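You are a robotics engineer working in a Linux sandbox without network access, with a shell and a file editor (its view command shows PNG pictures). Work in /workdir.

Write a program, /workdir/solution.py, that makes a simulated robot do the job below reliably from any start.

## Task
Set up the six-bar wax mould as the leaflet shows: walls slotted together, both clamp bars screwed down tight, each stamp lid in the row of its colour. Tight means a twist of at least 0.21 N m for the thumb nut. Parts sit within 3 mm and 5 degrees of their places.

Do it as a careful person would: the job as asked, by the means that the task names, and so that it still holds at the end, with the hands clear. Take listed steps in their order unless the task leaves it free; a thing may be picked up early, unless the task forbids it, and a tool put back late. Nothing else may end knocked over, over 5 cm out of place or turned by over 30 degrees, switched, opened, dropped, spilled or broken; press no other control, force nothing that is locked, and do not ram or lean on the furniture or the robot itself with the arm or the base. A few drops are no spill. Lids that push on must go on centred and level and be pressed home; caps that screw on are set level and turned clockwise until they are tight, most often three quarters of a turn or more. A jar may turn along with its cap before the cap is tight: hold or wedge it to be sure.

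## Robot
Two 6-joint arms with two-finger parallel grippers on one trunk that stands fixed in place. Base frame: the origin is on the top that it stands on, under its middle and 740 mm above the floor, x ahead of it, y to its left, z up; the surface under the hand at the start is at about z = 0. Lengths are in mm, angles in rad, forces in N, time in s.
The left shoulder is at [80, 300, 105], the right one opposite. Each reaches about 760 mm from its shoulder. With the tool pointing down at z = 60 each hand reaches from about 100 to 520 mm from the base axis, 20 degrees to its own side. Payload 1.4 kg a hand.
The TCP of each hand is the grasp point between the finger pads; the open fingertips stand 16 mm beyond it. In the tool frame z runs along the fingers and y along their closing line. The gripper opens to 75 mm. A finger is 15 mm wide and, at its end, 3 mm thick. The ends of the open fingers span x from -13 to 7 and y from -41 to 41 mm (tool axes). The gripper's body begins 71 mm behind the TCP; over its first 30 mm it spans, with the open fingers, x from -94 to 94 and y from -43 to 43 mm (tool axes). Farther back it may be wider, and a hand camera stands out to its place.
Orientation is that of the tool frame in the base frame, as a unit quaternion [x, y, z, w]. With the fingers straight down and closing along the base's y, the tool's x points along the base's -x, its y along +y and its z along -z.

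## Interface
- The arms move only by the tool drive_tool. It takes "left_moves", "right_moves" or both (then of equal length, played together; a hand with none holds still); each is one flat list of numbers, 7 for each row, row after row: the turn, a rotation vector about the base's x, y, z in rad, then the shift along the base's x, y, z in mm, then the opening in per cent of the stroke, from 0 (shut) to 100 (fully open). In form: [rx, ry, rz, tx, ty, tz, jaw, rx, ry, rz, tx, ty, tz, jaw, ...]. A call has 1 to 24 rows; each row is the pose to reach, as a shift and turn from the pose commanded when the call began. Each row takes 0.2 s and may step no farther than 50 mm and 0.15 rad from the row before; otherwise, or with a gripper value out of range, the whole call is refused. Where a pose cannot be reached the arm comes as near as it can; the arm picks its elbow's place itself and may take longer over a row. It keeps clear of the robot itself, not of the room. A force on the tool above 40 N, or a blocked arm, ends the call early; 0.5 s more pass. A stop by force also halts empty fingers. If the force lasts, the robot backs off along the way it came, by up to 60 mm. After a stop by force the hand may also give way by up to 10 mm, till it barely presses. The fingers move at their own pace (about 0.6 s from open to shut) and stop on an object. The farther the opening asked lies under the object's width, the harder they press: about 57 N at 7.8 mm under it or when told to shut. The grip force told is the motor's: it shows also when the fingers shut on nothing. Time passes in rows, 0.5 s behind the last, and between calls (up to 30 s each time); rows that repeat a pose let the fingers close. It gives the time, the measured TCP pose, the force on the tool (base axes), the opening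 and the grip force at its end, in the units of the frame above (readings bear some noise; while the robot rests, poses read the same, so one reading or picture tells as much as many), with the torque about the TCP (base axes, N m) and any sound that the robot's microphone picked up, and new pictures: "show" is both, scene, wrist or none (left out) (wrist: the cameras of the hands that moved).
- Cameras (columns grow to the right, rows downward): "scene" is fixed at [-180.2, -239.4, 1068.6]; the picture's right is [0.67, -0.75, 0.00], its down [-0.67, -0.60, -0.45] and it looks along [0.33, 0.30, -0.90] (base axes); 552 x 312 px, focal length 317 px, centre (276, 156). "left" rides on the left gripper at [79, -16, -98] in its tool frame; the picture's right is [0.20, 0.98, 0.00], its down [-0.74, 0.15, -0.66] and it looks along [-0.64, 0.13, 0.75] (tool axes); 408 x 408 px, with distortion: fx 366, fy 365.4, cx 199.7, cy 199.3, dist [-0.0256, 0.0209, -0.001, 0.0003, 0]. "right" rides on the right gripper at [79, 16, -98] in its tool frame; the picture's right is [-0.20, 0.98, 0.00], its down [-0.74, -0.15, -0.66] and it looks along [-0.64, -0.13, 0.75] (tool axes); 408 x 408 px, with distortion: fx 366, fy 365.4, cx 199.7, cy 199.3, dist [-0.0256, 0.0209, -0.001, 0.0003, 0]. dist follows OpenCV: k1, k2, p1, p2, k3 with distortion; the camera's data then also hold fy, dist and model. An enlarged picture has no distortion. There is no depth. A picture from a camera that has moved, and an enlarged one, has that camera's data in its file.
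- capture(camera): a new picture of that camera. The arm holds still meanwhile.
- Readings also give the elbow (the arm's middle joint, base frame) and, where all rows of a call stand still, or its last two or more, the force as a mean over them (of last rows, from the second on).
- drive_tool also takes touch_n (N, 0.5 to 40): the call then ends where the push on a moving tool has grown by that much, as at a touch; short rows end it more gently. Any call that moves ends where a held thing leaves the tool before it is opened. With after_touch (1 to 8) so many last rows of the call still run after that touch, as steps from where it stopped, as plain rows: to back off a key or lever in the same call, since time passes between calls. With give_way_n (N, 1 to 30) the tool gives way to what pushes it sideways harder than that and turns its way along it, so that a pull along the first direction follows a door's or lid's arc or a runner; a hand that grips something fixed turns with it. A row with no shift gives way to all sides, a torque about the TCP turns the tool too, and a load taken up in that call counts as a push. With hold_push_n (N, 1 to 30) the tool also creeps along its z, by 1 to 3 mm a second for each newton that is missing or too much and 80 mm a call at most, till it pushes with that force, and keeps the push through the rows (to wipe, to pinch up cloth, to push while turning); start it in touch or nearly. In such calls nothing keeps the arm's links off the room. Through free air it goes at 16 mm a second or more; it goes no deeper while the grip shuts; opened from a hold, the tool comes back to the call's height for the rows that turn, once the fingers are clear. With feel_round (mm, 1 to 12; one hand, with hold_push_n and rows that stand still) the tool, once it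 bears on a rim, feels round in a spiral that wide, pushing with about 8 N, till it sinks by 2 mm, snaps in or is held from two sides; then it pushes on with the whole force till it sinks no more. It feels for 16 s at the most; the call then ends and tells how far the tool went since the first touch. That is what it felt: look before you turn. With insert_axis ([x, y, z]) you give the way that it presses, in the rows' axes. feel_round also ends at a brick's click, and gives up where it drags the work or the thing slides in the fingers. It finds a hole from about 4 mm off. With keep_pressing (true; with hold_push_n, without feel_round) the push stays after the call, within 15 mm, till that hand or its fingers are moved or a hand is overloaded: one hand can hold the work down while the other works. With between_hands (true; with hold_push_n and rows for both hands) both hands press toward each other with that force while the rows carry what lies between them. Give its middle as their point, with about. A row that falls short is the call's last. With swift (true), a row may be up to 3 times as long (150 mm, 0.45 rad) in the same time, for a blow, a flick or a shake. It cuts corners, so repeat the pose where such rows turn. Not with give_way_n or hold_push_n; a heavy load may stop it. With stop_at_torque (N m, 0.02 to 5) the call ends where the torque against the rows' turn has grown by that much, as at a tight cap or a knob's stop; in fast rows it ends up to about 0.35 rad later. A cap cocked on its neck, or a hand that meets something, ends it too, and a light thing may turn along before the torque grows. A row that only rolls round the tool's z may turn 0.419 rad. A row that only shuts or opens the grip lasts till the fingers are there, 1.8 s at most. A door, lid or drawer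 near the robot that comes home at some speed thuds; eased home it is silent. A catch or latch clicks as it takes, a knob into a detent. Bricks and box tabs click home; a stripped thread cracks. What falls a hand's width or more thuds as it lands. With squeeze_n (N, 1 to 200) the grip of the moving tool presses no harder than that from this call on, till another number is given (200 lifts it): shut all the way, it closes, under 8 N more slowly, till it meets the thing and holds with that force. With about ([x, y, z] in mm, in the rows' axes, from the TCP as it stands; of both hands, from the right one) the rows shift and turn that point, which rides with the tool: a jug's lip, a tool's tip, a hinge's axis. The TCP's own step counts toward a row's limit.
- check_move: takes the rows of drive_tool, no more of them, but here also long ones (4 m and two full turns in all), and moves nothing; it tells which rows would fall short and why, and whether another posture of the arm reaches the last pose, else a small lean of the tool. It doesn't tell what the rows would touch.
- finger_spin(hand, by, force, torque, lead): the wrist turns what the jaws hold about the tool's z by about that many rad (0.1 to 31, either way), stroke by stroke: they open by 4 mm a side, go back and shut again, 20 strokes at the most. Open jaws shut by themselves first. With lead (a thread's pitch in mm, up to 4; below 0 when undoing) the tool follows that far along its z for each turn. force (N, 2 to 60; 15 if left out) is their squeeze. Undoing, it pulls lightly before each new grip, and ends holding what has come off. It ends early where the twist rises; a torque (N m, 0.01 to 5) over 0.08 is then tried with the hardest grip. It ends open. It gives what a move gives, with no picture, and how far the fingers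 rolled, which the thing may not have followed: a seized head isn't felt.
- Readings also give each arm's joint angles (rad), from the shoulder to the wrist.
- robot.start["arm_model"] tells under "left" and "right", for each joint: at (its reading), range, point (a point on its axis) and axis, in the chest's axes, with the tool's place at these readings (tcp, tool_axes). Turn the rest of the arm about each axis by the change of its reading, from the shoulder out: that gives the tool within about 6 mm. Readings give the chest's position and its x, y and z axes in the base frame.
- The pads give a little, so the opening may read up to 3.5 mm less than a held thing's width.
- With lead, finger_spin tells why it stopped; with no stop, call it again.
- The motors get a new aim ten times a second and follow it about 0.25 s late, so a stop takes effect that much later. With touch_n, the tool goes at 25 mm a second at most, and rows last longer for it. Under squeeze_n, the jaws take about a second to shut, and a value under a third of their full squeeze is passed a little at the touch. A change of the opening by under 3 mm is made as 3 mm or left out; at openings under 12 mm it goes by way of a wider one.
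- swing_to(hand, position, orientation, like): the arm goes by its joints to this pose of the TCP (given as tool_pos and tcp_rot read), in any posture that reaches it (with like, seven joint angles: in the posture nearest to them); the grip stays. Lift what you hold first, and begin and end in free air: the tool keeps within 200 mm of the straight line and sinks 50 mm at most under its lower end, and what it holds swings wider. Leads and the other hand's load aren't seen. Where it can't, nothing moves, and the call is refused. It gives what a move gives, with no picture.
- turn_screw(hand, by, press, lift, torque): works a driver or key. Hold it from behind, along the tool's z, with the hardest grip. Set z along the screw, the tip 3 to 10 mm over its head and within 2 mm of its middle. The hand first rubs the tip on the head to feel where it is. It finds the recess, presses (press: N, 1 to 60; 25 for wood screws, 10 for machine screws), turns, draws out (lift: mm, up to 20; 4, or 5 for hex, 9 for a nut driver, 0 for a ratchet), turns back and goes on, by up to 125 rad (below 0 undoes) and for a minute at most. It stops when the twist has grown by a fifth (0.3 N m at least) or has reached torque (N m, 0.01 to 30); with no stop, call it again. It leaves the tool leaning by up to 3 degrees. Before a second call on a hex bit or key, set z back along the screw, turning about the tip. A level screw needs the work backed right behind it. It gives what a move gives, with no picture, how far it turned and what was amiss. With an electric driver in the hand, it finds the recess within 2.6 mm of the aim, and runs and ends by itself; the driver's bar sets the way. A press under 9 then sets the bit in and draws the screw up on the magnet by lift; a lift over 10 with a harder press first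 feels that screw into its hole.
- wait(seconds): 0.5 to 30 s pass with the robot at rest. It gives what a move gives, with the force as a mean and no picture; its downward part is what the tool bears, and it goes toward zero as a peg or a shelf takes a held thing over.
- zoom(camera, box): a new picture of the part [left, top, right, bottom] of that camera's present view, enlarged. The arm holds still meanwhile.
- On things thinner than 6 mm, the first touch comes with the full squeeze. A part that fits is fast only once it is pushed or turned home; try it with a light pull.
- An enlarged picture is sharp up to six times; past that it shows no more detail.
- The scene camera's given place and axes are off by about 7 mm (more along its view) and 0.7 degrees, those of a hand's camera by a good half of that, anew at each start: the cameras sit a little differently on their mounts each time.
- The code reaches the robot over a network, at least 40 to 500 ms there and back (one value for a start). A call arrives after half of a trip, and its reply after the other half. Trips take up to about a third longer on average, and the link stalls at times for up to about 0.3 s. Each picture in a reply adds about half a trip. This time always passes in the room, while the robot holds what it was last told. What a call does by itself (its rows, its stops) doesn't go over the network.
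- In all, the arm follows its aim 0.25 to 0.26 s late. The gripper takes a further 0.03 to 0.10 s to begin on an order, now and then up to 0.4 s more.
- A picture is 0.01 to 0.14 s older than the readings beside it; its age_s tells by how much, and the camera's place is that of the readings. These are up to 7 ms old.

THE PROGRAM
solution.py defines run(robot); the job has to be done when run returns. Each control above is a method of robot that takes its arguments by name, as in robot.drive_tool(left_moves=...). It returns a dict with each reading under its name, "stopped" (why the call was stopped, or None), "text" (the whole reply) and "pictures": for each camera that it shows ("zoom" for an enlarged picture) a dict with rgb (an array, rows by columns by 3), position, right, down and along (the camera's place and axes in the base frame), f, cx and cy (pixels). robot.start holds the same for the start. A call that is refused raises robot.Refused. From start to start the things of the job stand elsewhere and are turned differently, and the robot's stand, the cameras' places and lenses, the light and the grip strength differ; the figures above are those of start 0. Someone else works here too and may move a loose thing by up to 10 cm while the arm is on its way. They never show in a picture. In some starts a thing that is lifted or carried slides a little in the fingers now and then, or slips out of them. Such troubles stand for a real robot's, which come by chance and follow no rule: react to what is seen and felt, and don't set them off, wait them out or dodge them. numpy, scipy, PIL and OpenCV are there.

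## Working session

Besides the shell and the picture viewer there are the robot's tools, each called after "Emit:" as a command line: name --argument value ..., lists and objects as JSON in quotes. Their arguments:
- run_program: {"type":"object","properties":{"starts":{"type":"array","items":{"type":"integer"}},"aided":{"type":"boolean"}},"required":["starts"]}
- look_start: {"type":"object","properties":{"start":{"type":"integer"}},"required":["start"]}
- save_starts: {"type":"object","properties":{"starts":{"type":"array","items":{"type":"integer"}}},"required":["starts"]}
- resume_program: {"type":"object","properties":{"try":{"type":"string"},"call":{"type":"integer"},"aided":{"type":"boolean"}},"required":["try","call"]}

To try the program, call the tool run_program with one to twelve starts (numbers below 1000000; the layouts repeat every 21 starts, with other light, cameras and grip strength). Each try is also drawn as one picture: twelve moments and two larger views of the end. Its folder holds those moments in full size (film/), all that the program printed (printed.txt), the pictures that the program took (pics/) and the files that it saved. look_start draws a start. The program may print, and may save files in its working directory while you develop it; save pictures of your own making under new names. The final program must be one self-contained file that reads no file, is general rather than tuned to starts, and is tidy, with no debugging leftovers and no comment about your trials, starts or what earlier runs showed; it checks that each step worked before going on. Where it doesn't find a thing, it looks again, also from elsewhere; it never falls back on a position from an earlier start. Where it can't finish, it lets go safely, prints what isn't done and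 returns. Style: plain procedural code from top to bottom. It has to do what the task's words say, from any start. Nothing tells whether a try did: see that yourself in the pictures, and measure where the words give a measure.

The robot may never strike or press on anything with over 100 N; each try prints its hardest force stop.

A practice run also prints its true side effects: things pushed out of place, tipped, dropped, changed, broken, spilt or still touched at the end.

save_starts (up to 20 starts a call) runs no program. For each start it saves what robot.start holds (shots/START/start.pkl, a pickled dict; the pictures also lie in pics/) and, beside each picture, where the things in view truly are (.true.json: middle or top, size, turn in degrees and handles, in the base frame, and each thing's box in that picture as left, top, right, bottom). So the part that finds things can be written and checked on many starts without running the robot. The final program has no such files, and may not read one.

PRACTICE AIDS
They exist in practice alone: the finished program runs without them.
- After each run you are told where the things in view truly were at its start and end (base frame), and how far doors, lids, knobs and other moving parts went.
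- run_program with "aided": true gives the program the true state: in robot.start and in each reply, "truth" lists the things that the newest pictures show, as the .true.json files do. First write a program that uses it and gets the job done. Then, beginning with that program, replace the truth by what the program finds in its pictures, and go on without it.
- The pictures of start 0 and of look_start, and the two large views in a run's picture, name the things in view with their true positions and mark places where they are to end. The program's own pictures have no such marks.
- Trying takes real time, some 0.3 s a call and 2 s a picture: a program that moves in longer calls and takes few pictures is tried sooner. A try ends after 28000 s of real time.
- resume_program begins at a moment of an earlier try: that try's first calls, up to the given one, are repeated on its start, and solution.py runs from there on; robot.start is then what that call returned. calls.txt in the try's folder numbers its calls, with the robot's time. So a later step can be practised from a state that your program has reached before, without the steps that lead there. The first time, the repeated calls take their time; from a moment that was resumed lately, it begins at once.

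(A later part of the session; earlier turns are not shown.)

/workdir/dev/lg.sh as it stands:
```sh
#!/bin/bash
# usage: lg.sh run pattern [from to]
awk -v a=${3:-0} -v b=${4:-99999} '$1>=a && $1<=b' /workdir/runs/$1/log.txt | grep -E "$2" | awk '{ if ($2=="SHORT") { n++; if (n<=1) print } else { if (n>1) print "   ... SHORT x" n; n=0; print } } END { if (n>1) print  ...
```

View /workdir/tmp/a.png

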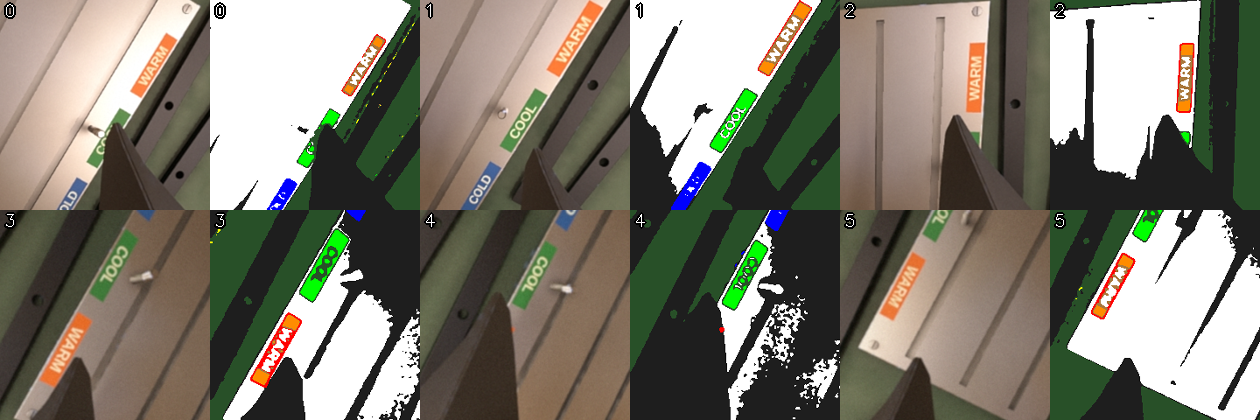

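Emit:
run_program --starts '[270,144,312,333,300,303,307,308,311,316,354,319]' --aided true

```text
start 270: the program ran to its end; ended at 2310 s after 1401 calls; force stops 0; side effects: none; picture: runs/068_start270/film.png
truly, at the start (base frame, mm): long mould wall middle [376.0, 512.0, 21.0], turned 0.0 degrees; long mould wall middle [376.0, 548.0, 21.0], turned 0.0 degrees; long mould wall middle [376.0, 584.0, 21.0], turned 0.0 degrees; short mould wall middle [376.0, 620.0, 18.0], turned 0.0 degrees; short mould wall middle [464.0, 842.0, 14.0], turned 131.0 degrees; short mould wall middle [376.0, 692.0, 18.0], turned 0.0 degrees; short mould wall middle [376.0, 728.0, 18.0], turned 0.0 degrees; clamp bar middle [126.0, 467.0, 6.0], turned -175.0 degrees; clamp bar middle [254.0, 237.0, 6.0], turned 95.0 degrees; stamp lid middle [511.0, -16.0, 16.0], turned 6.0 degrees; stamp lid middle [231.0, -161.0, 16.0], turned -156.0 degrees; stamp lid middle [353.0, -154.0, 16.0], turned -73.0 degrees; stamp lid middle [230.0, -13.0, 16.0], turned -38.0 degrees; stamp lid middle [134.0, 126.0, 16.0], turned -109.0 degrees; stamp lid middle [644.0, -59.0, 16.0], turned 139.0 degrees; thumb nut middle [339.0, 25.0, 9.0], turned 130.0 degrees
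truly, at the end (base frame, mm): long mould wall middle [464.0, 300.0, 27.0], turned 90.0 degrees; long mould wall middle [401.0, 300.0, 27.0], turned 90.0 degrees; long mould wall middle [338.0, 300.0, 27.0], turned 90.0 degrees; short mould wall middle [401.0, 165.0, 30.0], turned 0.0 degrees; short mould wall middle [401.0, 435.0, 30.0], turned 180.0 degrees; short mould wall middle [401.0, 255.0, 30.0], turned 0.0 degrees; short mould wall middle [401.0, 345.0, 30.0], turned 0.0 degrees; clamp bar middle [323.0, 299.0, 44.0], turned -90.0 degrees; clamp bar middle [479.0, 301.0, 44.0], turned -90.0 degrees; stamp lid middle [369.0, 390.0, 54.0], turned 90.0 degrees; stamp lid middle [432.0, 390.0, 54.0], turned -90.0 degrees; stamp lid middle [369.0, 301.0, 54.0], turned -90.0 degrees; stamp lid middle [432.0, 300.0, 54.0], turned -90.0 degrees; stamp lid middle [433.0, 210.0, 54.0], turned 90.0 degrees; stamp lid middle [370.0, 210.0, 54.0], turned -90.0 degrees; thumb nut middle [479.0, 300.0, 58.0], turned 125.0 degrees
884 nut outcome False []
1005 nut outcome False []
The mould is set up.

start 144: the program ran to its end; ended at 2142 s after 1157 calls; force stops 0; side effects: none; picture: runs/068_start144/film.png
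truly, at the start (base frame, mm): long mould wall middle [376.0, 512.0, 21.0], turned 0.0 degrees; long mould wall middle [376.0, 548.0, 21.0], turned 0.0 degrees; long mould wall middle [376.0, 584.0, 21.0], turned 0.0 degrees; short mould wall middle [376.0, 620.0, 18.0], turned 0.0 degrees; short mould wall middle [464.0, 842.0, 14.0], turned 131.0 degrees; short mould wall middle [376.0, 692.0, 18.0], turned 0.0 degrees; short mould wall middle [376.0, 728.0, 18.0], turned 0.0 degrees; clamp bar middle [126.0, 467.0, 6.0], turned -175.0 degrees; clamp bar middle [254.0, 237.0, 6.0], turned 95.0 degrees; stamp lid middle [511.0, -16.0, 16.0], turned 6.0 degrees; stamp lid middle [231.0, -161.0, 16.0], turned -156.0 degrees; stamp lid middle [353.0, -154.0, 16.0], turned -73.0 degrees; stamp lid middle [230.0, -13.0, 16.0], turned -38.0 degrees; stamp lid middle [134.0, 126.0, 16.0], turned -109.0 degrees; stamp lid middle [644.0, -59.0, 16.0], turned 139.0 degrees; thumb nut middle [339.0, 25.0, 9.0], turned 130.0 degrees
truly, at the end (base frame, mm): long mould wall middle [464.0, 300.0, 27.0], turned -90.0 degrees; long mould wall middle [401.0, 300.0, 27.0], turned 90.0 degrees; long mould wall middle [338.0, 300.0, 27.0], turned 90.0 degrees; short mould wall middle [401.0, 165.0, 30.0], turned 0.0 degrees; short mould wall middle [401.0, 435.0, 30.0], turned -180.0 degrees; short mould wall middle [401.0, 255.0, 30.0], turned 0.0 degrees; short mould wall middle [401.0, 345.0, 30.0], turned 0.0 degrees; clamp bar middle [323.0, 299.0, 44.0], turned -91.0 degrees; clamp bar middle [479.0, 300.0, 44.0], turned -90.0 degrees; stamp lid middle [370.0, 390.0, 54.0], turned 90.0 degrees; stamp lid middle [432.0, 389.0, 54.0], turned -90.0 degrees; stamp lid middle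 [369.0, 300.0, 54.0], turned -90.0 degrees; stamp lid middle [432.0, 300.0, 54.0], turned -90.0 degrees; stamp lid middle [432.0, 210.0, 54.0], turned 90.0 degrees; stamp lid middle [370.0, 210.0, 54.0], turned -90.0 degrees; thumb nut middle [479.0, 300.0, 58.0], turned 133.0 degrees
757 nut outcome False []
The mould is set up.

start 312: the program ran to its end; ended at 2263 s after 1536 calls; force stops 0; side effects: none; picture: runs/068_start312/film.png
truly, at the start (base frame, mm): long mould wall middle [376.0, 512.0, 21.0], turned 0.0 degrees; long mould wall middle [376.0, 548.0, 21.0], turned 0.0 degrees; long mould wall middle [376.0, 584.0, 21.0], turned 0.0 degrees; short mould wall middle [376.0, 620.0, 18.0], turned 0.0 degrees; short mould wall middle [464.0, 842.0, 14.0], turned 131.0 degrees; short mould wall middle [376.0, 692.0, 18.0], turned 0.0 degrees; short mould wall middle [376.0, 728.0, 18.0], turned 0.0 degrees; clamp bar middle [126.0, 467.0, 6.0], turned -175.0 degrees; clamp bar middle [254.0, 237.0, 6.0], turned 95.0 degrees; stamp lid middle [511.0, -16.0, 16.0], turned 6.0 degrees; stamp lid middle [231.0, -161.0, 16.0], turned -156.0 degrees; stamp lid middle [353.0, -154.0, 16.0], turned -73.0 degrees; stamp lid middle [230.0, -13.0, 16.0], turned -38.0 degrees; stamp lid middle [134.0, 126.0, 16.0], turned -109.0 degrees; stamp lid middle [644.0, -59.0, 16.0], turned 139.0 degrees; thumb nut middle [339.0, 25.0, 9.0], turned 130.0 degrees
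truly, at the end (base frame, mm): long mould wall middle [464.0, 300.0, 27.0], turned 90.0 degrees; long mould wall middle [401.0, 300.0, 27.0], turned 90.0 degrees; long mould wall middle [338.0, 300.0, 27.0], turned 90.0 degrees; short mould wall middle [402.0, 165.0, 30.0], turned 0.0 degrees; short mould wall middle [401.0, 434.0, 30.0], turned 180.0 degrees; short mould wall middle [401.0, 345.0, 30.0], turned 0.0 degrees; clamp bar middle [323.0, 300.0, 44.0], turned -90.0 degrees; clamp bar middle [479.0, 300.0, 44.0], turned -90.0 degrees; stamp lid middle [369.0, 390.0, 54.0], turned 89.0 degrees; stamp lid middle [432.0, 390.0, 54.0], turned -90.0 degrees; stamp lid middle [369.0, 300.0, 54.0], turned -90.0 degrees; stamp lid middle [432.0, 299.0, 54.0], turned -90.0 degrees; stamp lid middle [432.0, 210.0, 54.0], turned 90.0 degrees; stamp lid middle [369.0, 209.0, 54.0], turned -90.0 degrees; thumb nut middle [479.0, 300.0, 58.0], turned 120.0 degrees; thumb nut middle [323.0, 300.0, 58.0], turned -158.0 degrees
739 nut outcome False []
856 nut outcome False []
963 nut outcome False []
1074 nut outcome False []
1217 lid outcome False []
1221 lid outcome None []
The mould is set up.

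start 333: the program ran to its end; ended at 2221 s after 1576 calls; force stops 0; side effects: none; picture: runs/068_start333/film.png
truly, at the start (base frame, mm): long mould wall middle [376.0, 512.0, 21.0], turned 0.0 degrees; long mould wall middle [376.0, 548.0, 21.0], turned 0.0 degrees; long mould wall middle [376.0, 584.0, 21.0], turned 0.0 degrees; short mould wall middle [376.0, 620.0, 18.0], turned 0.0 degrees; short mould wall middle [464.0, 842.0, 14.0], turned 131.0 degrees; short mould wall middle [376.0, 692.0, 18.0], turned 0.0 degrees; short mould wall middle [376.0, 728.0, 18.0], turned 0.0 degrees; clamp bar middle [126.0, 467.0, 6.0], turned -175.0 degrees; clamp bar middle [254.0, 237.0, 6.0], turned 95.0 degrees; stamp lid middle [511.0, -16.0, 16.0], turned 6.0 degrees; stamp lid middle [231.0, -161.0, 16.0], turned -156.0 degrees; stamp lid middle [353.0, -154.0, 16.0], turned -73.0 degrees; stamp lid middle [230.0, -13.0, 16.0], turned -38.0 degrees; stamp lid middle [134.0, 126.0, 16.0], turned -109.0 degrees; stamp lid middle [644.0, -59.0, 16.0], turned 139.0 degrees; thumb nut middle [339.0, 25.0, 9.0], turned 130.0 degrees
truly, at the end (base frame, mm): long mould wall middle [464.0, 300.0, 27.0], turned -90.0 degrees; long mould wall middle [401.0, 300.0, 27.0], turned -90.0 degrees; long mould wall middle [338.0, 300.0, 27.0], turned 90.0 degrees; short mould wall middle [402.0, 165.0, 30.0], turned 0.0 degrees; short mould wall middle [402.0, 434.0, 30.0], turned 180.0 degrees; short mould wall middle [401.0, 255.0, 30.0], turned 0.0 degrees; short mould wall middle [401.0, 344.0, 30.0], turned 0.0 degrees; clamp bar middle [323.0, 299.0, 44.0], turned 90.0 degrees; clamp bar middle [479.0, 301.0, 44.0], turned -90.0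 degrees; stamp lid middle [369.0, 389.0, 54.0], turned 90.0 degrees; stamp lid middle [432.0, 389.0, 54.0], turned -90.0 degrees; stamp lid middle [369.0, 300.0, 54.0], turned -90.0 degrees; stamp lid middle [432.0, 300.0, 54.0], turned -90.0 degrees; stamp lid middle [433.0, 210.0, 54.0], turned 90.0 degrees; stamp lid middle [370.0, 209.0, 54.0], turned 90.0 degrees; thumb nut middle [479.0, 300.0, 59.0], turned 122.0 degrees
713 nut outcome False []
799 nut outcome None []
The mould is set up.

start 300: the program ran to its end; ended at 2110 s after 1421 calls; force stops 0; side effects: none; picture: runs/068_start300/film.png
truly, at the start (base frame, mm): long mould wall middle [376.0, 212.0, 21.0], turned 0.0 degrees; long mould wall middle [376.0, 248.0, 21.0], turned 0.0 degrees; long mould wall middle [376.0, 284.0, 21.0], turned 0.0 degrees; short mould wall middle [376.0, 320.0, 18.0], turned 0.0 degrees; short mould wall middle [347.0, 509.0, 14.0], turned -138.0 degrees; short mould wall middle [376.0, 392.0, 18.0], turned 0.0 degrees; short mould wall middle [376.0, 428.0, 18.0], turned 0.0 degrees; clamp bar middle [165.0, 72.0, 6.0], turned -91.0 degrees; clamp bar middle [228.0, 6.0, 6.0], turned -90.0 degrees; stamp lid middle [466.0, -245.0, 16.0], turned -1.0 degrees; stamp lid middle [283.0, -368.0, 16.0], turned 67.0 degrees; stamp lid middle [384.0, -402.0, 16.0], turned -93.0 degrees; stamp lid middle [356.0, -240.0, 16.0], turned 86.0 degrees; stamp lid middle [129.0, -172.0, 16.0], turned -5.0 degrees; stamp lid middle [667.0, -392.0, 16.0], turned 141.0 degrees; thumb nut middle [224.0, -252.0, 9.0], turned 108.0 degrees
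truly, at the end (base frame, mm): long mould wall middle [464.0, 0.0, 27.0], turned -90.0 degrees; long mould wall middle [338.0, 0.0, 27.0], turned -90.0 degrees; long mould wall middle [401.0, 0.0, 27.0], turned -90.0 degrees; short mould wall middle [401.0, 135.0, 30.0], turned -180.0 degrees; short mould wall middle [401.0, 45.0, 30.0], turned 0.0 degrees; clamp bar middle [479.0, 0.0, 44.0], turned -90.0 degrees; stamp lid middle [432.0, 90.0, 54.0], turned 90.0 degrees; stamp lid middle [369.0, 90.0, 54.0], turned 90.0 degrees; stamp lid middle [432.0, 0.0, 54.0], turned 90.0 degrees; thumb nut middle [479.0, 0.0, 58.0], turned 173.0 degrees
The mould is set up.

start 303: the program ran to its end; ended at 2385 s after 1678 calls; force stops 0; side effects: none; picture: runs/068_start303/film.png
truly, at the start (base frame, mm): long mould wall middle [376.0, 212.0, 21.0], turned 0.0 degrees; long mould wall middle [376.0, 248.0, 21.0], turned 0.0 degrees; long mould wall middle [376.0, 284.0, 21.0], turned 0.0 degrees; short mould wall middle [376.0, 320.0, 18.0], turned 0.0 degrees; short mould wall middle [147.0, 155.0, 14.0], turned 73.0 degrees; short mould wall middle [376.0, 392.0, 18.0], turned 0.0 degrees; short mould wall middle [376.0, 428.0, 18.0], turned 0.0 degrees; clamp bar middle [215.0, 22.0, 6.0], turned -90.0 degrees; clamp bar middle [262.0, 8.0, 6.0], turned -91.0 degrees; stamp lid middle [283.0, -416.0, 16.0], turned -177.0 degrees; stamp lid middle [162.0, -383.0, 16.0], turned -173.0 degrees; stamp lid middle [520.0, -389.0, 16.0], turned -75.0 degrees; stamp lid middle [257.0, -214.0, 16.0], turned -41.0 degrees; stamp lid middle [379.0, -235.0, 16.0], turned -88.0 degrees; stamp lid middle [529.0, -273.0, 16.0], turned 91.0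 degrees; thumb nut middle [58.0, -173.0, 9.0], turned -145.0 degrees
truly, at the end (base frame, mm): long mould wall middle [464.0, 0.0, 27.0], turned -90.0 degrees; long mould wall middle [338.0, 0.0, 27.0], turned -90.0 degrees; long mould wall middle [401.0, 0.0, 27.0], turned -90.0 degrees; short mould wall middle [401.0, -45.0, 30.0], turned 0.0 degrees; short mould wall middle [401.0, -135.0, 30.0], turned 0.0 degrees; short mould wall middle [401.0, 46.0, 30.0], turned 0.0 degrees; short mould wall middle [401.0, 136.0, 30.0], turned 0.0 degrees; clamp bar middle [323.0, -1.0, 44.0], turned -90.0 degrees; clamp bar middle [479.0, 1.0, 44.0], turned -90.0 degrees; stamp lid middle [432.0, 90.0, 54.0], turned -90.0 degrees; stamp lid middle [370.0, 91.0, 54.0], turned 90.0 degrees; stamp lid middle [369.0, 0.0, 54.0], turned -90.0 degrees; stamp lid middle [433.0, 0.0, 54.0], turned 90.0 degrees; stamp lid middle [432.0, -89.0, 54.0], turned 90.0 degrees; stamp lid middle [369.0, -90.0, 54.0], turned -90.0 degrees; thumb nut middle [323.0, 0.0, 59.0], turned -106.0 degrees
1372 lid outcome False []
1375 lid outcome None []
The mould is set up.

start 307: the program ran to its end; ended at 2657 s after 1990 calls; force stops 0; side effects: none; picture: runs/068_start307/film.png
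truly, at the start (base frame, mm): long mould wall middle [326.0, 362.0, 21.0], turned 0.0 degrees; long mould wall middle [326.0, 398.0, 21.0], turned 0.0 degrees; long mould wall middle [326.0, 434.0, 21.0], turned 0.0 degrees; short mould wall middle [326.0, 470.0, 18.0], turned 0.0 degrees; short mould wall middle [326.0, 506.0, 18.0], turned 0.0 degrees; short mould wall middle [326.0, 542.0, 18.0], turned 0.0 degrees; short mould wall middle [170.0, 633.0, 14.0], turned -143.0 degrees; clamp bar middle [148.0, 162.0, 6.0], turned -86.0 degrees; clamp bar middle [205.0, 172.0, 6.0], turned -90.0 degrees; stamp lid middle [458.0, -129.0, 16.0], turned 146.0 degrees; stamp lid middle [37.0, -125.0, 16.0], turned 135.0 degrees; stamp lid middle [333.0, -358.0, 16.0], turned -166.0 degrees; stamp lid middle [336.0, -100.0, 16.0], turned 179.0 degrees; stamp lid middle [199.0, -122.0, 16.0], turned -151.0 degrees; stamp lid middle [467.0, -300.0, 16.0], turned 15.0 degrees; thumb nut middle [32.0, 155.0, 9.0], turned 104.0 degrees
truly, at the end (base frame, mm): long mould wall middle [414.0, 150.0, 27.0], turned -90.0 degrees; long mould wall middle [351.0, 150.0, 27.0], turned -90.0 degrees; long mould wall middle [288.0, 150.0, 27.0], turned -90.0 degrees; short mould wall middle [351.0, 105.0, 30.0], turned 0.0 degrees; short mould wall middle [351.0, 195.0, 30.0], turned 0.0 degrees; short mould wall middle [351.0, 285.0, 30.0], turned 0.0 degrees; short mould wall middle [351.0, 15.0, 30.0], turned 180.0 degrees; clamp bar middle [273.0, 149.0, 44.0], turned 90.0 degrees; clamp bar middle [429.0, 151.0, 44.0], turned 90.0 degrees; stamp lid middle [319.0, 241.0, 54.0], turned 90.0 degrees; stamp lid middle [382.0, 239.0, 54.0], turned -90.0 degrees; stamp lid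 middle [320.0, 150.0, 54.0], turned -90.0 degrees; stamp lid middle [383.0, 150.0, 54.0], turned -90.0 degrees; stamp lid middle [382.0, 60.0, 54.0], turned 90.0 degrees; stamp lid middle [319.0, 60.0, 54.0], turned 90.0 degrees; thumb nut middle [273.0, 150.0, 59.0], turned -90.0 degrees
The mould is set up.

start 308: the program ran to its end; ended at 2619 s after 1420 calls; force stops 0; side effects: none; picture: runs/068_start308/film.png
truly, at the start (base frame, mm): long mould wall middle [376.0, 212.0, 21.0], turned 0.0 degrees; long mould wall middle [376.0, 248.0, 21.0], turned 0.0 degrees; long mould wall middle [376.0, 284.0, 21.0], turned 0.0 degrees; short mould wall middle [376.0, 320.0, 18.0], turned 0.0 degrees; short mould wall middle [376.0, 356.0, 18.0], turned 0.0 degrees; short mould wall middle [376.0, 392.0, 18.0], turned 0.0 degrees; short mould wall middle [291.0, 487.0, 14.0], turned 173.0 degrees; clamp bar middle [178.0, 141.0, 6.0], turned 95.0 degrees; clamp bar middle [261.0, -6.0, 6.0], turned -90.0 degrees; stamp lid middle [476.0, -250.0, 16.0], turned -95.0 degrees; stamp lid middle [156.0, -64.0, 16.0], turned 161.0 degrees; stamp lid middle [380.0, -244.0, 16.0], turned -88.0 degrees; stamp lid middle [389.0, -409.0, 16.0], turned -35.0 degrees; stamp lid middle [277.0, -247.0, 16.0], turned -94.0 degrees; stamp lid middle [545.0, -364.0, 16.0], turned -90.0 degrees; thumb nut middle [76.0, 40.0, 9.0], turned -178.0 degrees
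truly, at the end (base frame, mm): long mould wall middle [464.0, 0.0, 27.0], turned -90.0 degrees; long mould wall middle [338.0, 0.0, 27.0], turned -90.0 degrees; long mould wall middle [401.0, 0.0, 27.0], turned -90.0 degrees; short mould wall middle [401.0, -45.0, 30.0], turned 0.0 degrees; short mould wall middle [401.0, 46.0, 30.0], turned 0.0 degrees; short mould wall middle [401.0, 136.0, 30.0], turned 0.0 degrees; short mould wall middle [401.0, -135.0, 30.0], turned 180.0 degrees; clamp bar middle [323.0, -1.0, 44.0], turned 90.0 degrees; clamp bar middle [479.0, 0.0, 44.0], turned -90.0 degrees; stamp lid middle [369.0, 91.0, 54.0], turned 90.0 degrees; stamp lid middle [432.0, 91.0, 54.0], turned -90.0 degrees; stamp lid middle [432.0, 0.0, 54.0], turned 90.0 degrees; stamp lid middle [369.0, 0.0, 54.0], turned -90.0 degrees; stamp lid middle [432.0, -89.0, 54.0], turned -90.0 degrees; stamp lid middle [369.0, -90.0, 54.0], turned -90.0 degrees; thumb nut middle [323.0, 0.0, 59.0], turned -44.0 degrees
1300 lid outcome None []
The mould is set up.

start 311: the program ran to its end; ended at 2040 s after 1560 calls; force stops 6, the hardest at 57 N; side effects: none; picture: runs/068_start311/film.png
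truly, at the start (base frame, mm): long mould wall middle [276.0, 212.0, 21.0], turned 0.0 degrees; long mould wall middle [276.0, 248.0, 21.0], turned 0.0 degrees; long mould wall middle [276.0, 284.0, 21.0], turned 0.0 degrees; short mould wall middle [276.0, 320.0, 18.0], turned 0.0 degrees; short mould wall middle [276.0, 356.0, 18.0], turned 0.0 degrees; short mould wall middle [276.0, 392.0, 18.0], turned 0.0 degrees; clamp bar middle [87.0, -3.0, 6.0], turned -83.0 degrees; clamp bar middle [156.0, 19.0, 6.0], turned -87.0 degrees; stamp lid middle [398.0, -229.0, 16.0], turned -91.0 degrees; stamp lid middle [200.0, -515.0, 16.0], turned -153.0 degrees; stamp lid middle [366.0, -356.0, 16.0], turned -167.0 degrees; stamp lid middle [219.0, -411.0, 16.0], turned -161.0 degrees; stamp lid middle [320.0, -229.0, 16.0], turned -86.0 degrees; stamp lid middle [540.0, -401.0, 16.0], turned 68.0 degrees; thumb nut middle [-2.0, -168.0, 9.0], turned 110.0 degrees; thumb nut middle [202.0, -304.0, 9.0], turned 25.0 degrees
truly, at the end (base frame, mm): long mould wall middle [301.0, 0.0, 27.0], turned -90.0 degrees; long mould wall middle [238.0, 0.0, 27.0], turned -90.0 degrees; long mould wall middle [364.0, 0.0, 27.0], turned -90.0 degrees; short mould wall middle [302.0, -45.0, 30.0], turned 0.0 degrees; short mould wall middle [302.0, 45.0, 30.0], turned 0.0 degrees; short mould wall middle [302.0, 135.0, 30.0], turned 0.0 degrees; short mould wall middle [302.0, -135.0, 30.0], turned 180.0 degrees; clamp bar middle [223.0, 0.0, 44.0], turned -90.0 degrees; clamp bar middle [379.0, 1.0, 44.0], turned -90.0 degrees; stamp lid middle [270.0, 90.0, 54.0], turned -90.0 degrees; stamp lid middle [270.0, -1.0, 54.0], turned -90.0 degrees; stamp lid middle [332.0,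 -91.0, 54.0], turned -90.0 degrees; stamp lid middle [269.0, -90.0, 54.0], turned -90.0 degrees; thumb nut middle [223.0, 0.0, 59.0], turned -35.0 degrees
766 STOPPED drive_tool stopped in row 3 (right hand): the force on the tool passed its limit at 40 N (the readings are from after the
767 STOPPED drive_tool stopped in row 3 (right hand): the force on the tool passed its limit at 43 N (the readings are from after the
768 STOPPED drive_tool stopped in row 3 (right hand): the force on the tool passed its limit at 43 N (the readings are from after the
769 STOPPED drive_tool stopped in row 3 (right hand): the force on the tool passed its limit at 57 N (the readings are from after the
770 STOPPED drive_tool stopped in row 3 (right hand): the force on the tool passed its limit at 55 N (the readings are from after the
771 STOPPED drive_tool stopped in row 3 (right hand): the force on the tool passed its limit at 44 N (the readings are from after the
The mould is set up.

start 316: the program ran to its end; ended at 2477 s after 1679 calls; force stops 0; side effects: none; picture: runs/068_start316/film.png
truly, at the start (base frame, mm): long mould wall middle [376.0, 212.0, 21.0], turned 0.0 degrees; long mould wall middle [376.0, 248.0, 21.0], turned 0.0 degrees; long mould wall middle [376.0, 284.0, 21.0], turned 0.0 degrees; short mould wall middle [376.0, 320.0, 18.0], turned 0.0 degrees; short mould wall middle [376.0, 356.0, 18.0], turned 0.0 degrees; short mould wall middle [304.0, 490.0, 14.0], turned -155.0 degrees; short mould wall middle [376.0, 428.0, 18.0], turned 0.0 degrees; clamp bar middle [113.0, 40.0, 6.0], turned 97.0 degrees; clamp bar middle [225.0, 31.0, 6.0], turned -88.0 degrees; stamp lid middle [485.0, -266.0, 16.0], turned -89.0 degrees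; stamp lid middle [441.0, -428.0, 16.0], turned 63.0 degrees; stamp lid middle [221.0, -476.0, 16.0], turned 85.0 degrees; stamp lid middle [175.0, -173.0, 16.0], turned -11.0 degrees; stamp lid middle [405.0, -294.0, 16.0], turned -95.0 degrees; stamp lid middle [582.0, -349.0, 16.0], turned 72.0 degrees; thumb nut middle [230.0, -260.0, 9.0], turned -27.0 degrees
truly, at the end (base frame, mm): long mould wall middle [464.0, 0.0, 27.0], turned -90.0 degrees; long mould wall middle [338.0, 0.0, 27.0], turned -90.0 degrees; long mould wall middle [401.0, 0.0, 27.0], turned -90.0 degrees; short mould wall middle [401.0, 45.0, 30.0], turned 0.0 degrees; short mould wall middle [401.0, 135.0, 30.0], turned 0.0 degrees; short mould wall middle [402.0, -45.0, 30.0], turned 180.0 degrees; short mould wall middle [402.0, -135.0, 30.0], turned 0.0 degrees; clamp bar middle [323.0, 1.0, 44.0], turned 90.0 degrees; clamp bar middle [479.0, 1.0, 44.0], turned -90.0 degrees; stamp lid middle [432.0, 90.0, 54.0], turned 90.0 degrees; stamp lid middle [370.0, 0.0, 54.0], turned 90.0 degrees; stamp lid middle [433.0, 0.0, 54.0], turned -90.0 degrees; stamp lid middle [433.0, -89.0, 54.0], turned 90.0 degrees; stamp lid middle [369.0, -90.0, 54.0], turned 90.0 degrees; thumb nut middle [479.0, 0.0, 59.0], turned 59.0 degrees; thumb nut middle [323.0, 0.0, 59.0], turned 76.0 degrees
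744 bar outcome False []
846 bar outcome None []
The mould is set up.

start 354: the program ran to its end; ended at 2064 s after 1238 calls; force stops 0; side effects: none; picture: runs/068_start354/film.png
truly, at the start (base frame, mm): long mould wall middle [376.0, 512.0, 21.0], turned 0.0 degrees; long mould wall middle [376.0, 548.0, 21.0], turned 0.0 degrees; long mould wall middle [376.0, 584.0, 21.0], turned 0.0 degrees; short mould wall middle [376.0, 620.0, 18.0], turned 0.0 degrees; short mould wall middle [464.0, 842.0, 14.0], turned 131.0 degrees; short mould wall middle [376.0, 692.0, 18.0], turned 0.0 degrees; short mould wall middle [376.0, 728.0, 18.0], turned 0.0 degrees; clamp bar middle [126.0, 467.0, 6.0], turned -175.0 degrees; clamp bar middle [254.0, 237.0, 6.0], turned 95.0 degrees; stamp lid middle [511.0, -16.0, 16.0], turned 6.0 degrees; stamp lid middle [231.0, -161.0, 16.0], turned -156.0 degrees; stamp lid middle [353.0, -154.0, 16.0], turned -73.0 degrees; stamp lid middle [230.0, -13.0, 16.0], turned -38.0 degrees; stamp lid middle [134.0, 126.0, 16.0], turned -109.0 degrees; stamp lid middle [644.0, -59.0, 16.0], turned 139.0 degrees; thumb nut middle [339.0, 25.0, 9.0], turned 130.0 degrees
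truly, at the end (base frame, mm): long mould wall middle [464.0, 300.0, 27.0], turned -90.0 degrees; long mould wall middle [401.0, 300.0, 27.0], turned -90.0 degrees; long mould wall middle [338.0, 300.0, 27.0], turned -90.0 degrees; short mould wall middle [402.0, 165.0, 30.0], turned 0.0 degrees; short mould wall middle [402.0, 434.0, 30.0], turned 180.0 degrees; short mould wall middle [401.0, 345.0, 30.0], turned 0.0 degrees; clamp bar middle [323.0, 299.0, 44.0], turned 90.0 degrees; clamp bar middle [479.0, 300.0, 44.0], turned -90.0 degrees; stamp lid middle [369.0, 390.0, 54.0], turned 90.0 degrees; stamp lid middle [433.0, 390.0, 54.0], turned -90.0 degrees; stamp lid middle [370.0, 300.0, 54.0], turned -90.0 degrees; stamp lid middle [433.0, 300.0, 54.0], turned -90.0 degrees; stamp lid middle [432.0, 211.0, 54.0], turned 90.0 degrees; stamp lid middle [369.0, 210.0, 54.0], turned -90.0 degrees; thumb nut middle [479.0, 300.0, 59.0], turned 128.0 degrees; thumb nut middle [323.0, 300.0, 59.0], turned -122.0 degrees
736 nut outcome False []
858 nut outcome False []
The mould is set up.

start 319: the program ran to its end; ended at 2099 s after 1456 calls; force stops 0; side effects: none; picture: runs/068_start319/film.png
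truly, at the start (base frame, mm): long mould wall middle [376.0, 212.0, 21.0], turned 0.0 degrees; long mould wall middle [376.0, 248.0, 21.0], turned 0.0 degrees; long mould wall middle [376.0, 284.0, 21.0], turned 0.0 degrees; short mould wall middle [305.0, 520.0, 14.0], turned -139.0 degrees; short mould wall middle [376.0, 356.0, 18.0], turned 0.0 degrees; short mould wall middle [376.0, 392.0, 18.0], turned 0.0 degrees; short mould wall middle [376.0, 428.0, 18.0], turned 0.0 degrees; clamp bar middle [185.0, 13.0, 6.0], turned -86.0 degrees; clamp bar middle [106.0, -43.0, 6.0], turned -98.0 degrees; stamp lid middle [383.0, -412.0, 16.0], turned 4.0 degrees; stamp lid middle [278.0, -417.0, 16.0], turned -84.0 degrees; stamp lid middle [654.0, -266.0, 16.0], turned -112.0 degrees; stamp lid middle [306.0, -240.0, 16.0], turned 95.0 degrees; stamp lid middle [397.0, -265.0, 16.0], turned -102.0 degrees; stamp lid middle [575.0, -396.0, 16.0], turned 48.0 degrees; thumb nut middle [176.0, -217.0, 9.0], turned 41.0 degrees
truly, at the end (base frame, mm): long mould wall middle [338.0, 0.0, 27.0], turned -90.0 degrees; short mould wall middle [401.0, -135.0, 30.0], turned 0.0 degrees; clamp bar middle [479.0, 0.0, 44.0], turned -90.0 degrees; clamp bar middle [323.0, -1.0, 44.0], turned -90.0 degrees; stamp lid middle [432.0, 90.0, 54.0], turned 90.0 degrees; stamp lid middle [369.0, 90.0, 54.0], turned -90.0 degrees; stamp lid middle [369.0, 0.0, 54.0], turned -90.0 degrees; stamp lid middle [432.0, 1.0, 54.0], turned -90.0 degrees; stamp lid middle [432.0, -89.0, 54.0], turned -90.0 degrees; stamp lid middle [369.0, -90.0, 54.0], turned 90.0 degrees; thumb nut middle [479.0, 0.0, 59.0], turned 150.0 degrees; thumb nut middle [323.0, 0.0, 59.0], turned -51.0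 degrees
656 bar outcome False []
758 bar outcome None []
1414 STOPPED drive_tool stopped in row 7 (right hand): the held thing left the tool; the commanded pose is now the measured one
1416 lid outcome None []
The mould is set up.
```

```bash
cd /workdir; W=210 dev/lg.sh 068_start311 "MOVE|OUTCOME|found|BARRED|NOPATH|gripped|SHORT|way up|FORCE" 740 860; grep -E "^(75[5-9]|76[0-9]|77[0-3]) " runs/068_start311/trace.txt | cut -c1-220; sed -n 752,776p runs/068_start311/calls.txt | tr '\n' ';'
```

```text
766   SHORT stopped in row 3 (right hand): the force on the tool passed its limit at 40 N (the readings are from after the stop); the commanded pose is now the measured one [] [0.76 0.89 0.71 1.42 0.17 0.81] [0
   ... SHORT x8
755 rows 11 last [0.0, -0.0, -0.003, 1.762, -0.113, 0.011, 0.0] F [-5.0, -4.2, 1.0] M [-0.13, -0.09, -0.04] q [0.759, 0.791, 0.0, 0.883, 1.426, 1.414, -0.801] jaw 25.5
756 rows 11 last [-0.0, 0.0, 0.007, -1.675, 3.534, 0.014, 0.0] F [0.3, 0.2, 3.7] M [-0.12, 0.0, 0.0] q [0.766, 0.796, 0.0, 0.873, 1.435, 1.419, -0.798] jaw 25.5
757 rows 11 last [0.0, -0.0, -0.007, 3.607, -1.859, 0.008, 0.0] F [-5.3, -3.3, 0.6] M [-0.14, -0.08, 0.0] q [0.761, 0.803, 0.0, 0.862, 1.443, 1.419, -0.798] jaw 25.5
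758 rows 11 last [-0.0, 0.0, 0.0, 0.702, 1.176, 0.015, 0.0] F [3.3, 3.7, 5.4] M [-0.19, -0.11, 0.0] q [0.761, 0.819, 0.0, 0.834, 1.464, 1.417, -0.798] jaw 25.5
759 rows 11 last [-0.0, 0.0, 0.0, 0.78, 1.043, 0.014, 0.0] F [-1.7, -0.5, 3.7] M [-0.14, -0.12, 0.02] q [0.761, 0.824, 0.0, 0.826, 1.471, 1.417, -0.798] jaw 25.5
760 rows 11 last [-0.0, -0.0, 0.002, 0.269, 1.75, 0.016, 0.0] F [1.3, 1.7, 4.3] M [-0.17, 0.0, 0.01] q [0.763, 0.829, 0.0, 0.813, 1.478, 1.419, -0.796] jaw 25.5
761 rows 11 last [0.0, -0.0, -0.002, 1.378, 0.107, 0.011, 0.0] F [1.5, 2.1, 5.5] M [-0.24, -0.16, 0.05] q [0.763, 0.843, 0.0, 0.791, 1.496, 1.419, -0.798] jaw 25.5
762 rows 11 last [0.0, -0.0, 0.0, 0.893, 0.878, 0.013, 0.0] F [1.8, 3.8, 6.4] M [-0.24, -0.08, 0.03] q [0.763, 0.855, 0.0, 0.771, 1.511, 1.419, -0.796] jaw 25.5
763 rows 11 last [0.0, -0.0, -0.0, 0.96, 0.906, 0.014, 0.0] F [-5.2, -5.3, 0.8] M [-0.11, -0.2, 0.07] q [0.763, 0.857, 0.0, 0.768, 1.513, 1.419, -0.796] jaw 25.5
764 rows 11 last [0.0, -0.0, -0.0, 0.95, 0.896, 0.015, 0.0] F [1.6, 2.3, 6.6] M [-0.24, -0.08, -0.06] q [0.761, 0.873, 0.0, 0.74, 1.532, 1.419, -0.787] jaw 25.5
765 rows 11 last [0.0, -0.0, 0.005, -0.971, 2.91, 0.017, 0.0] F [2.4, 2.4, 4.9] M [-0.23, -0.1, -0.08] q [0.763, 0.88, 0.0, 0.726, 1.541, 1.419, -0.777] jaw 25.5
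766 rows 11 last [0.0, -0.0, -0.005, 2.864, -1.159, 0.014, 0.0] F [6.4, 7.1, 5.1] M [-0.07, 0.02, 0.01] q [0.761, 0.897, 0.0, 0.695, 1.567, 1.424, -0.756] jaw 25.5
767 rows 12 last [0.116, -0.089, 0.056, 23.582, 29.201, -5.967, 0.0] F [7.7, 7.0, 5.3] M [-0.09, 0.01, -0.09] q [0.764, 0.897, 0.0, 0.695, 1.564, 1.426, -0.738] jaw 25.5
768 rows 12 last [0.116, -0.088, 0.063, 28.535, 26.403, -5.939, 0.0] F [7.7, 8.3, 5.5] M [-0.08, 0.01, -0.02] q [0.761, 0.897, 0.0, 0.695, 1.564, 1.428, -0.735] jaw 25.5
769 rows 12 last [0.118, -0.087, 0.074, 27.368, 30.586, -5.934, 0.0] F [7.8, 8.1, 2.2] M [0.46, -0.65, -0.05] q [0.761, 0.902, 0.0, 0.688, 1.567, 1.429, -0.705] jaw 25.5
770 rows 12 last [0.122, -0.092, 0.102, 30.473, 30.946, -5.552, 0.0] F [-9.4, -5.7, -6.7] M [2.61, -2.64, 0.08] q [0.763, 0.909, 0.0, 0.675, 1.573, 1.433, -0.717] jaw 25.5
771 rows 12 last [0.124, -0.087, 0.085, 31.519, 30.511, -5.501, 0.0] F [6.8, 6.1, 3.9] M [0.06, -0.12, 0.02] q [0.766, 0.897, 0.0, 0.695, 1.562, 1.438, -0.714] jaw 25.5
772 rows 12 last [0.125, -0.082, 0.086, 34.111, 31.892, -5.912, 0.0] F [3.9, 5.7, 3.1] M [-0.24, -0.18, -0.09] q [0.764, 0.897, 0.0, 0.695, 1.562, 1.436, -0.716] jaw 25.5
773 rows 5 last [-0.01, 0.01, -0.0, 0.623, -1.476, 24.153, 0.0] F [4.7, 5.2, 3.8] M [-0.14, -0.07, -0.07] q [0.764, 0.897, 0.0, 0.695, 1.562, 1.436, -0.716] jaw 25.5
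752 956.3 s drive_tool;753 959.1 s drive_tool;754 961.9 s drive_tool;755 964.7 s drive_tool;756 967.5 s drive_tool;757 970.3 s drive_tool;758 973.1 s drive_tool;759 975.9 s drive_tool;760 978.6 s drive_tool;761 981.4 s drive_tool;762 984.2 s drive_tool;763 987.0 s drive_tool;764 989.8 s drive_tool;765 992.7 s drive_tool;766 993.8 s drive_tool;767 994.9 s drive_tool;768 996.0 s drive_tool;769 997.0 s drive_tool;770 998.1 s drive_tool;771 999.1 s drive_tool;772 999.9 s drive_tool;773 1000.9 s drive_tool;774 1002.3 s drive_tool;775 1003.3 s wait;776 1003.4 s capture;
```

```bash
cd /workdir && W=170 dev/lg.sh 068_start312 "MOVE|OUTCOME|found|BARRED|NOPATH|gripped|SHORT|way up|FORCE" 640 1130
```

```text
722   MOVE nut [146. 309.] -> [-78.   0.]  cost 11.1 left spot 2 tilt -20 bank 10 head 69 t 801
728   SHORT None [('left ', "row 2 (row 2: the arm would meet the robot's body; short by 8.0 mm and 0.0 rad)")] [ 0.56 -0.27  2.47  1.25 -0.06  0.56] [ 0.56 -0.27  2.39  
   ... SHORT x8
739   OUTCOME False []
838   MOVE nut [145. 307.] -> [-78.   0.]  cost 10.9 left spot 2 tilt -25 bank -10 head 301 t 844
845   SHORT None [('left ', "row 4 (row 4: the arm would meet the robot's body; short by 8.0 mm and 0.0 rad)")] [-0.41 -0.18  2.45  1.25  0.08 -0.61] [-0.41 -0.18  2.42  
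   ... SHORT x8
856   OUTCOME False []
957   MOVE nut [147. 308.] -> [-78.   0.]  cost 12.6 left spot 3 tilt -29 bank 10 head 86 t 902
963   BARRED
963   OUTCOME False []
1050   MOVE nut [144. 307.] -> [-78.   0.]  cost 13.2 left spot 3 tilt -29 bank 10 head 56 t 936
1064   gripped 27.7
1074   OUTCOME False []
1074   MOVE nut [140. 602.] -> [-78.   0.]  cost 0.3 left spot -1 tilt 0 bank -0 head 165 t 966
1085   gripped 25.2
```

```bash
cd /workdir && W=150 dev/lg.sh 068_start311 "." 700 800 | cut -c1-150 | head -80;  grep -E "^(73[0-9]|74[0-9]) " runs/068_start311/fits.txt | cut -c1-150
```

```text
713   MOVE nut [ 202. -302.] -> [78.  0.]  cost 1.0 right spot -3 tilt 10 bank 0 head 276 t 518
727   gripped 25.2
737   rim -2.5
738   dab [-0.2 -0.2] [-1.28 -2.38 -1.47]
739   dab [0.2 0.2] [-2.47 -1.12 -1.68]
740   dab [0.2 0.2] [-1.48 -2.22 -1.81]
741   dab [0.2 0.2] [-2.94 -1.32 -2.1 ]
742   dab [0.2 0.2] [-1.59 -2.55 -1.67]
743   dab [0.2 0.2] [-2.82 -1.11 -2.  ]
744   dab [0.2 0.2] [-1.49 -2.33 -2.23]
745   dab [0.2 0.2] [-1.74 -2.57 -1.62]
746   dab [0.2 0.2] [-2.53 -1.7  -1.6 ]
747   dab [0.2 0.2] [-1.7  -2.11 -1.61]
748   dab [0.2 0.2] [-1.65 -2.64 -1.6 ]
749   dab [0.2 0.2] [-2.28 -1.2  -1.36]
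750   dab [0.2 0.2] [-1.63 -1.94 -1.39]
751   dab [0.2 0.2] [-1.11 -2.65 -1.3 ]
752   dab [0.2 0.2] [-2.42 -1.61 -1.52]
753   dab [0.2 0.2] [-1.48 -3.02 -1.86]
754   dab [0.2 0.2] [-1.75 -2.07 -1.29]
755   dab [0.2 0.2] [-1.27 -2.55 -2.07]
756   dab [0.2 0.2] [-3.04 -1.21 -1.63]
757   dab [0.2 0.2] [-1.49 -2.73 -1.83]
758   dab [0.2 0.2] [-1.69 -2.4  -1.68]
759   dab [0.2 0.2] [-1.88 -2.58 -1.78]
760   dab [0.2 0.2] [-1.71 -1.63 -0.77]
761   dab [0.2 0.2] [-1.97 -1.98 -1.22]
762   dab [0.2 0.2] [-2.13 -2.05 -1.38]
763   dab [0.2 0.2] [-2.1  -2.02 -1.5 ]
764   dab [0.2 0.2] [-1.68 -2.4  -1.45]
765   dab [0.2 0.2] [-2.5  -1.53 -1.03]
766 STOPPED stopped in row 3 (right hand): the force on the tool passed its limit at 40 N (the readings are from after the stop); the commanded pose i
766   SHORT stopped in row 3 (right hand): the force on the tool passed its limit at 40 N (the readings are from after the stop); the commanded pose i
766   dab [0.2 0.2] [-2.96 -3.49 -0.45]
767 STOPPED stopped in row 3 (right hand): the force on the tool passed its limit at 43 N (the readings are from after the stop); the commanded pose i
767   SHORT stopped in row 3 (right hand): the force on the tool passed its limit at 43 N (the readings are from after the stop); the commanded pose i
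767   dab [0.2 0.2] [-3.84 -2.19 -0.48]
768 STOPPED stopped in row 3 (right hand): the force on the tool passed its limit at 43 N (the readings are from after the stop); the commanded pose i
768   SHORT stopped in row 3 (right hand): the force on the tool passed its limit at 43 N (the readings are from after the stop); the commanded pose i
768   dab [0.2 0.2] [-2.83 -3.39 -0.44]
769 STOPPED stopped in row 3 (right hand): the force on the tool passed its limit at 57 N (the readings are from after the stop); the commanded pose i
769   SHORT stopped in row 3 (right hand): the force on the tool passed its limit at 57 N (the readings are from after the stop); the commanded pose i
769   dab [0.2 0.2] [-3.73 -3.06 -0.8 ]
770 STOPPED stopped in row 3 (right hand): the force on the tool passed its limit at 55 N (the readings are from after the stop); the commanded pose i
770   SHORT stopped in row 3 (right hand): the force on the tool passed its limit at 55 N (the readings are from after the stop); the commanded pose i
770   dab [0.2 0.2] [-2.67 -2.47 -0.8 ]
771 STOPPED stopped in row 3 (right hand): the force on the tool passed its limit at 44 N (the readings are from after the stop); the commanded pose i
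771   SHORT stopped in row 3 (right hand): the force on the tool passed its limit at 44 N (the readings are from after the stop); the commanded pose i
771   dab [0.2 0.2] [-3.57 -2.69 -0.35]
772   SHORT None [('right ', 'row 1 (row 1: joint 4 at its end (1 is at the shoulder); short by 26.0 mm and 0.087 rad)')] [0.76 1.01 0.49 1.52 0.17 0.
772   dab [0.2 0.2] [-3.15 -3.06 -0.37]
773   SHORT None [('right ', 'row 2 (row 2: joint 4 at its end (1 is at the shoulder); short by 10.0 mm and 0.017 rad)')] [0.76 1.08 0.23 1.85 0.13 0.
781   rim 3.6
782   dab [-0.2 -0.2] [-1.1  -0.43  0.65]
783   dab [0.2 0.2] [-0.62 -0.92 -0.03]
784   dab [0.6 0.2] [-0.92 -0.26  0.22]
785   dab [0.6 0.6] [-0.35 -0.96 -0.37]
786   dab [0.6 0.6] [-0.94 -0.24 -0.2 ]
787   dab [0.6 0.6] [-0.24 -0.58  0.16]
788   dab [1.  0.6] [-0.11 -0.72  0.17]
789   dab [0.6 1. ] [-1.21  0.72  0.38]
790   dab [1. 1.] [ 0.12 -0.49  0.43]
791   dab [1. 1.] [-0.02 -0.63 -0.33]
792   dab [1. 1.] [1.42 1.94 0.22]
793   dab [1.4 0.6] [2.27 1.64 0.32]
794   dab [ 1.8 -0.2] [2.87 1.   0.33]
795   dab [0.2 1.4] [1.87 2.05 0.53]
796   dab [0.2 1.4] [1.65 1.79 0.38]
797   dab [ 1.8 -0.6] [2.59 0.9  0.35]
798   dab [-0.2  1.8] [1.37 2.4  0.42]
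799   dab [ 1.8 -1. ] [3.4  0.46 0.4 ]
800   dab [-0.6  1.8] [1.41 2.68 0.36]
732 nut met 0.89 n 74 off 0.0 x 0.78 [-0.67  0.11  0.68] [-0.27  0.   -0.  ]
732 mould met 0.87 n 517 off 0.0 x 0.83 [0.05 0.4  1.72] [0.69 0.8  0.4 ]
735 nut met 0.92 n 75 off 0.0 x 0.82 [-0.58  0.03  0.03] [ 0.09 -0.03 -0.01]
735 mould met 0.87 n 539 off 0.0 x 0.74 [ 1.69 -1.15  1.12] [ 0.01  0.22 -0.12]
```

```bash
cd /workdir && W=150 dev/lg.sh 068_start311 "." 801 900 | cut -c1-110 | head -30;  grep -E "^(77[0-9]|780) " runs/068_start311/fits.txt | cut -c1-150; ls runs/068_start311/fits | grep -E "^07(3[0-9]|7[0-9])"; grep -h "  rim" runs/06[478]_*/log.txt | awk '{print $3}' | python3 -c "
import sys,numpy as np
x=np.array([float(l) for l in sys.stdin]); print(len(x),np.quantile(x,[0,.01,.05,.25,.5,.75,.95,.99,1]), (x<=-2.49).sum())"
```

```text
801   dab [ 1.8 -1. ] [2.86 0.8  0.18]
802   dab [-0.6  1.8] [0.35 2.63 0.62]
803   dab [ 1.8 -1.4] [2.06 0.28 0.56]
804   dab [ 1.4 -1.8] [ 1.79 -1.58  0.13]
805   dab [-1.   1.8] [-0.11  0.31  0.65]
806   dab [-1.4  1.8] [-1.23  0.95  0.29]
807   dab [ 0.2 -2.6] [ 0.2  -3.38 -7.02]
808   on [-0.9  -1.38  5.84]
776 nut met 0.85 n 81 off 0.0 x 0.83 [-0.74 -0.86  0.64] [ 2.1  -0.22 -0.01]
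776 mould met 0.88 n 531 off 0.0 x 0.87 [ 0.43 -0.34  0.21] [ 0.22 -0.09 -0.12]
779 nut met 0.99 n 78 off 0.0 x 0.97 [-0.77  0.8  -0.12] [ 1.08 -0.17 -0.05]
779 mould met 0.82 n 520 off 0.0 x 0.67 [-0.79  0.08  0.54] [0.01 0.12 0.03]
0732_595_nut.jpg
0732_596_mould.jpg
0735_597_nut.jpg
0735_598_mould.jpg
0776_599_nut.jpg
0776_600_mould.jpg
0779_601_nut.jpg
0779_602_mould.jpg
256 [-2.5   -2.5   -2.5   -2.5   -1.3   -0.175  1.6    2.845  3.6  ] 67
```

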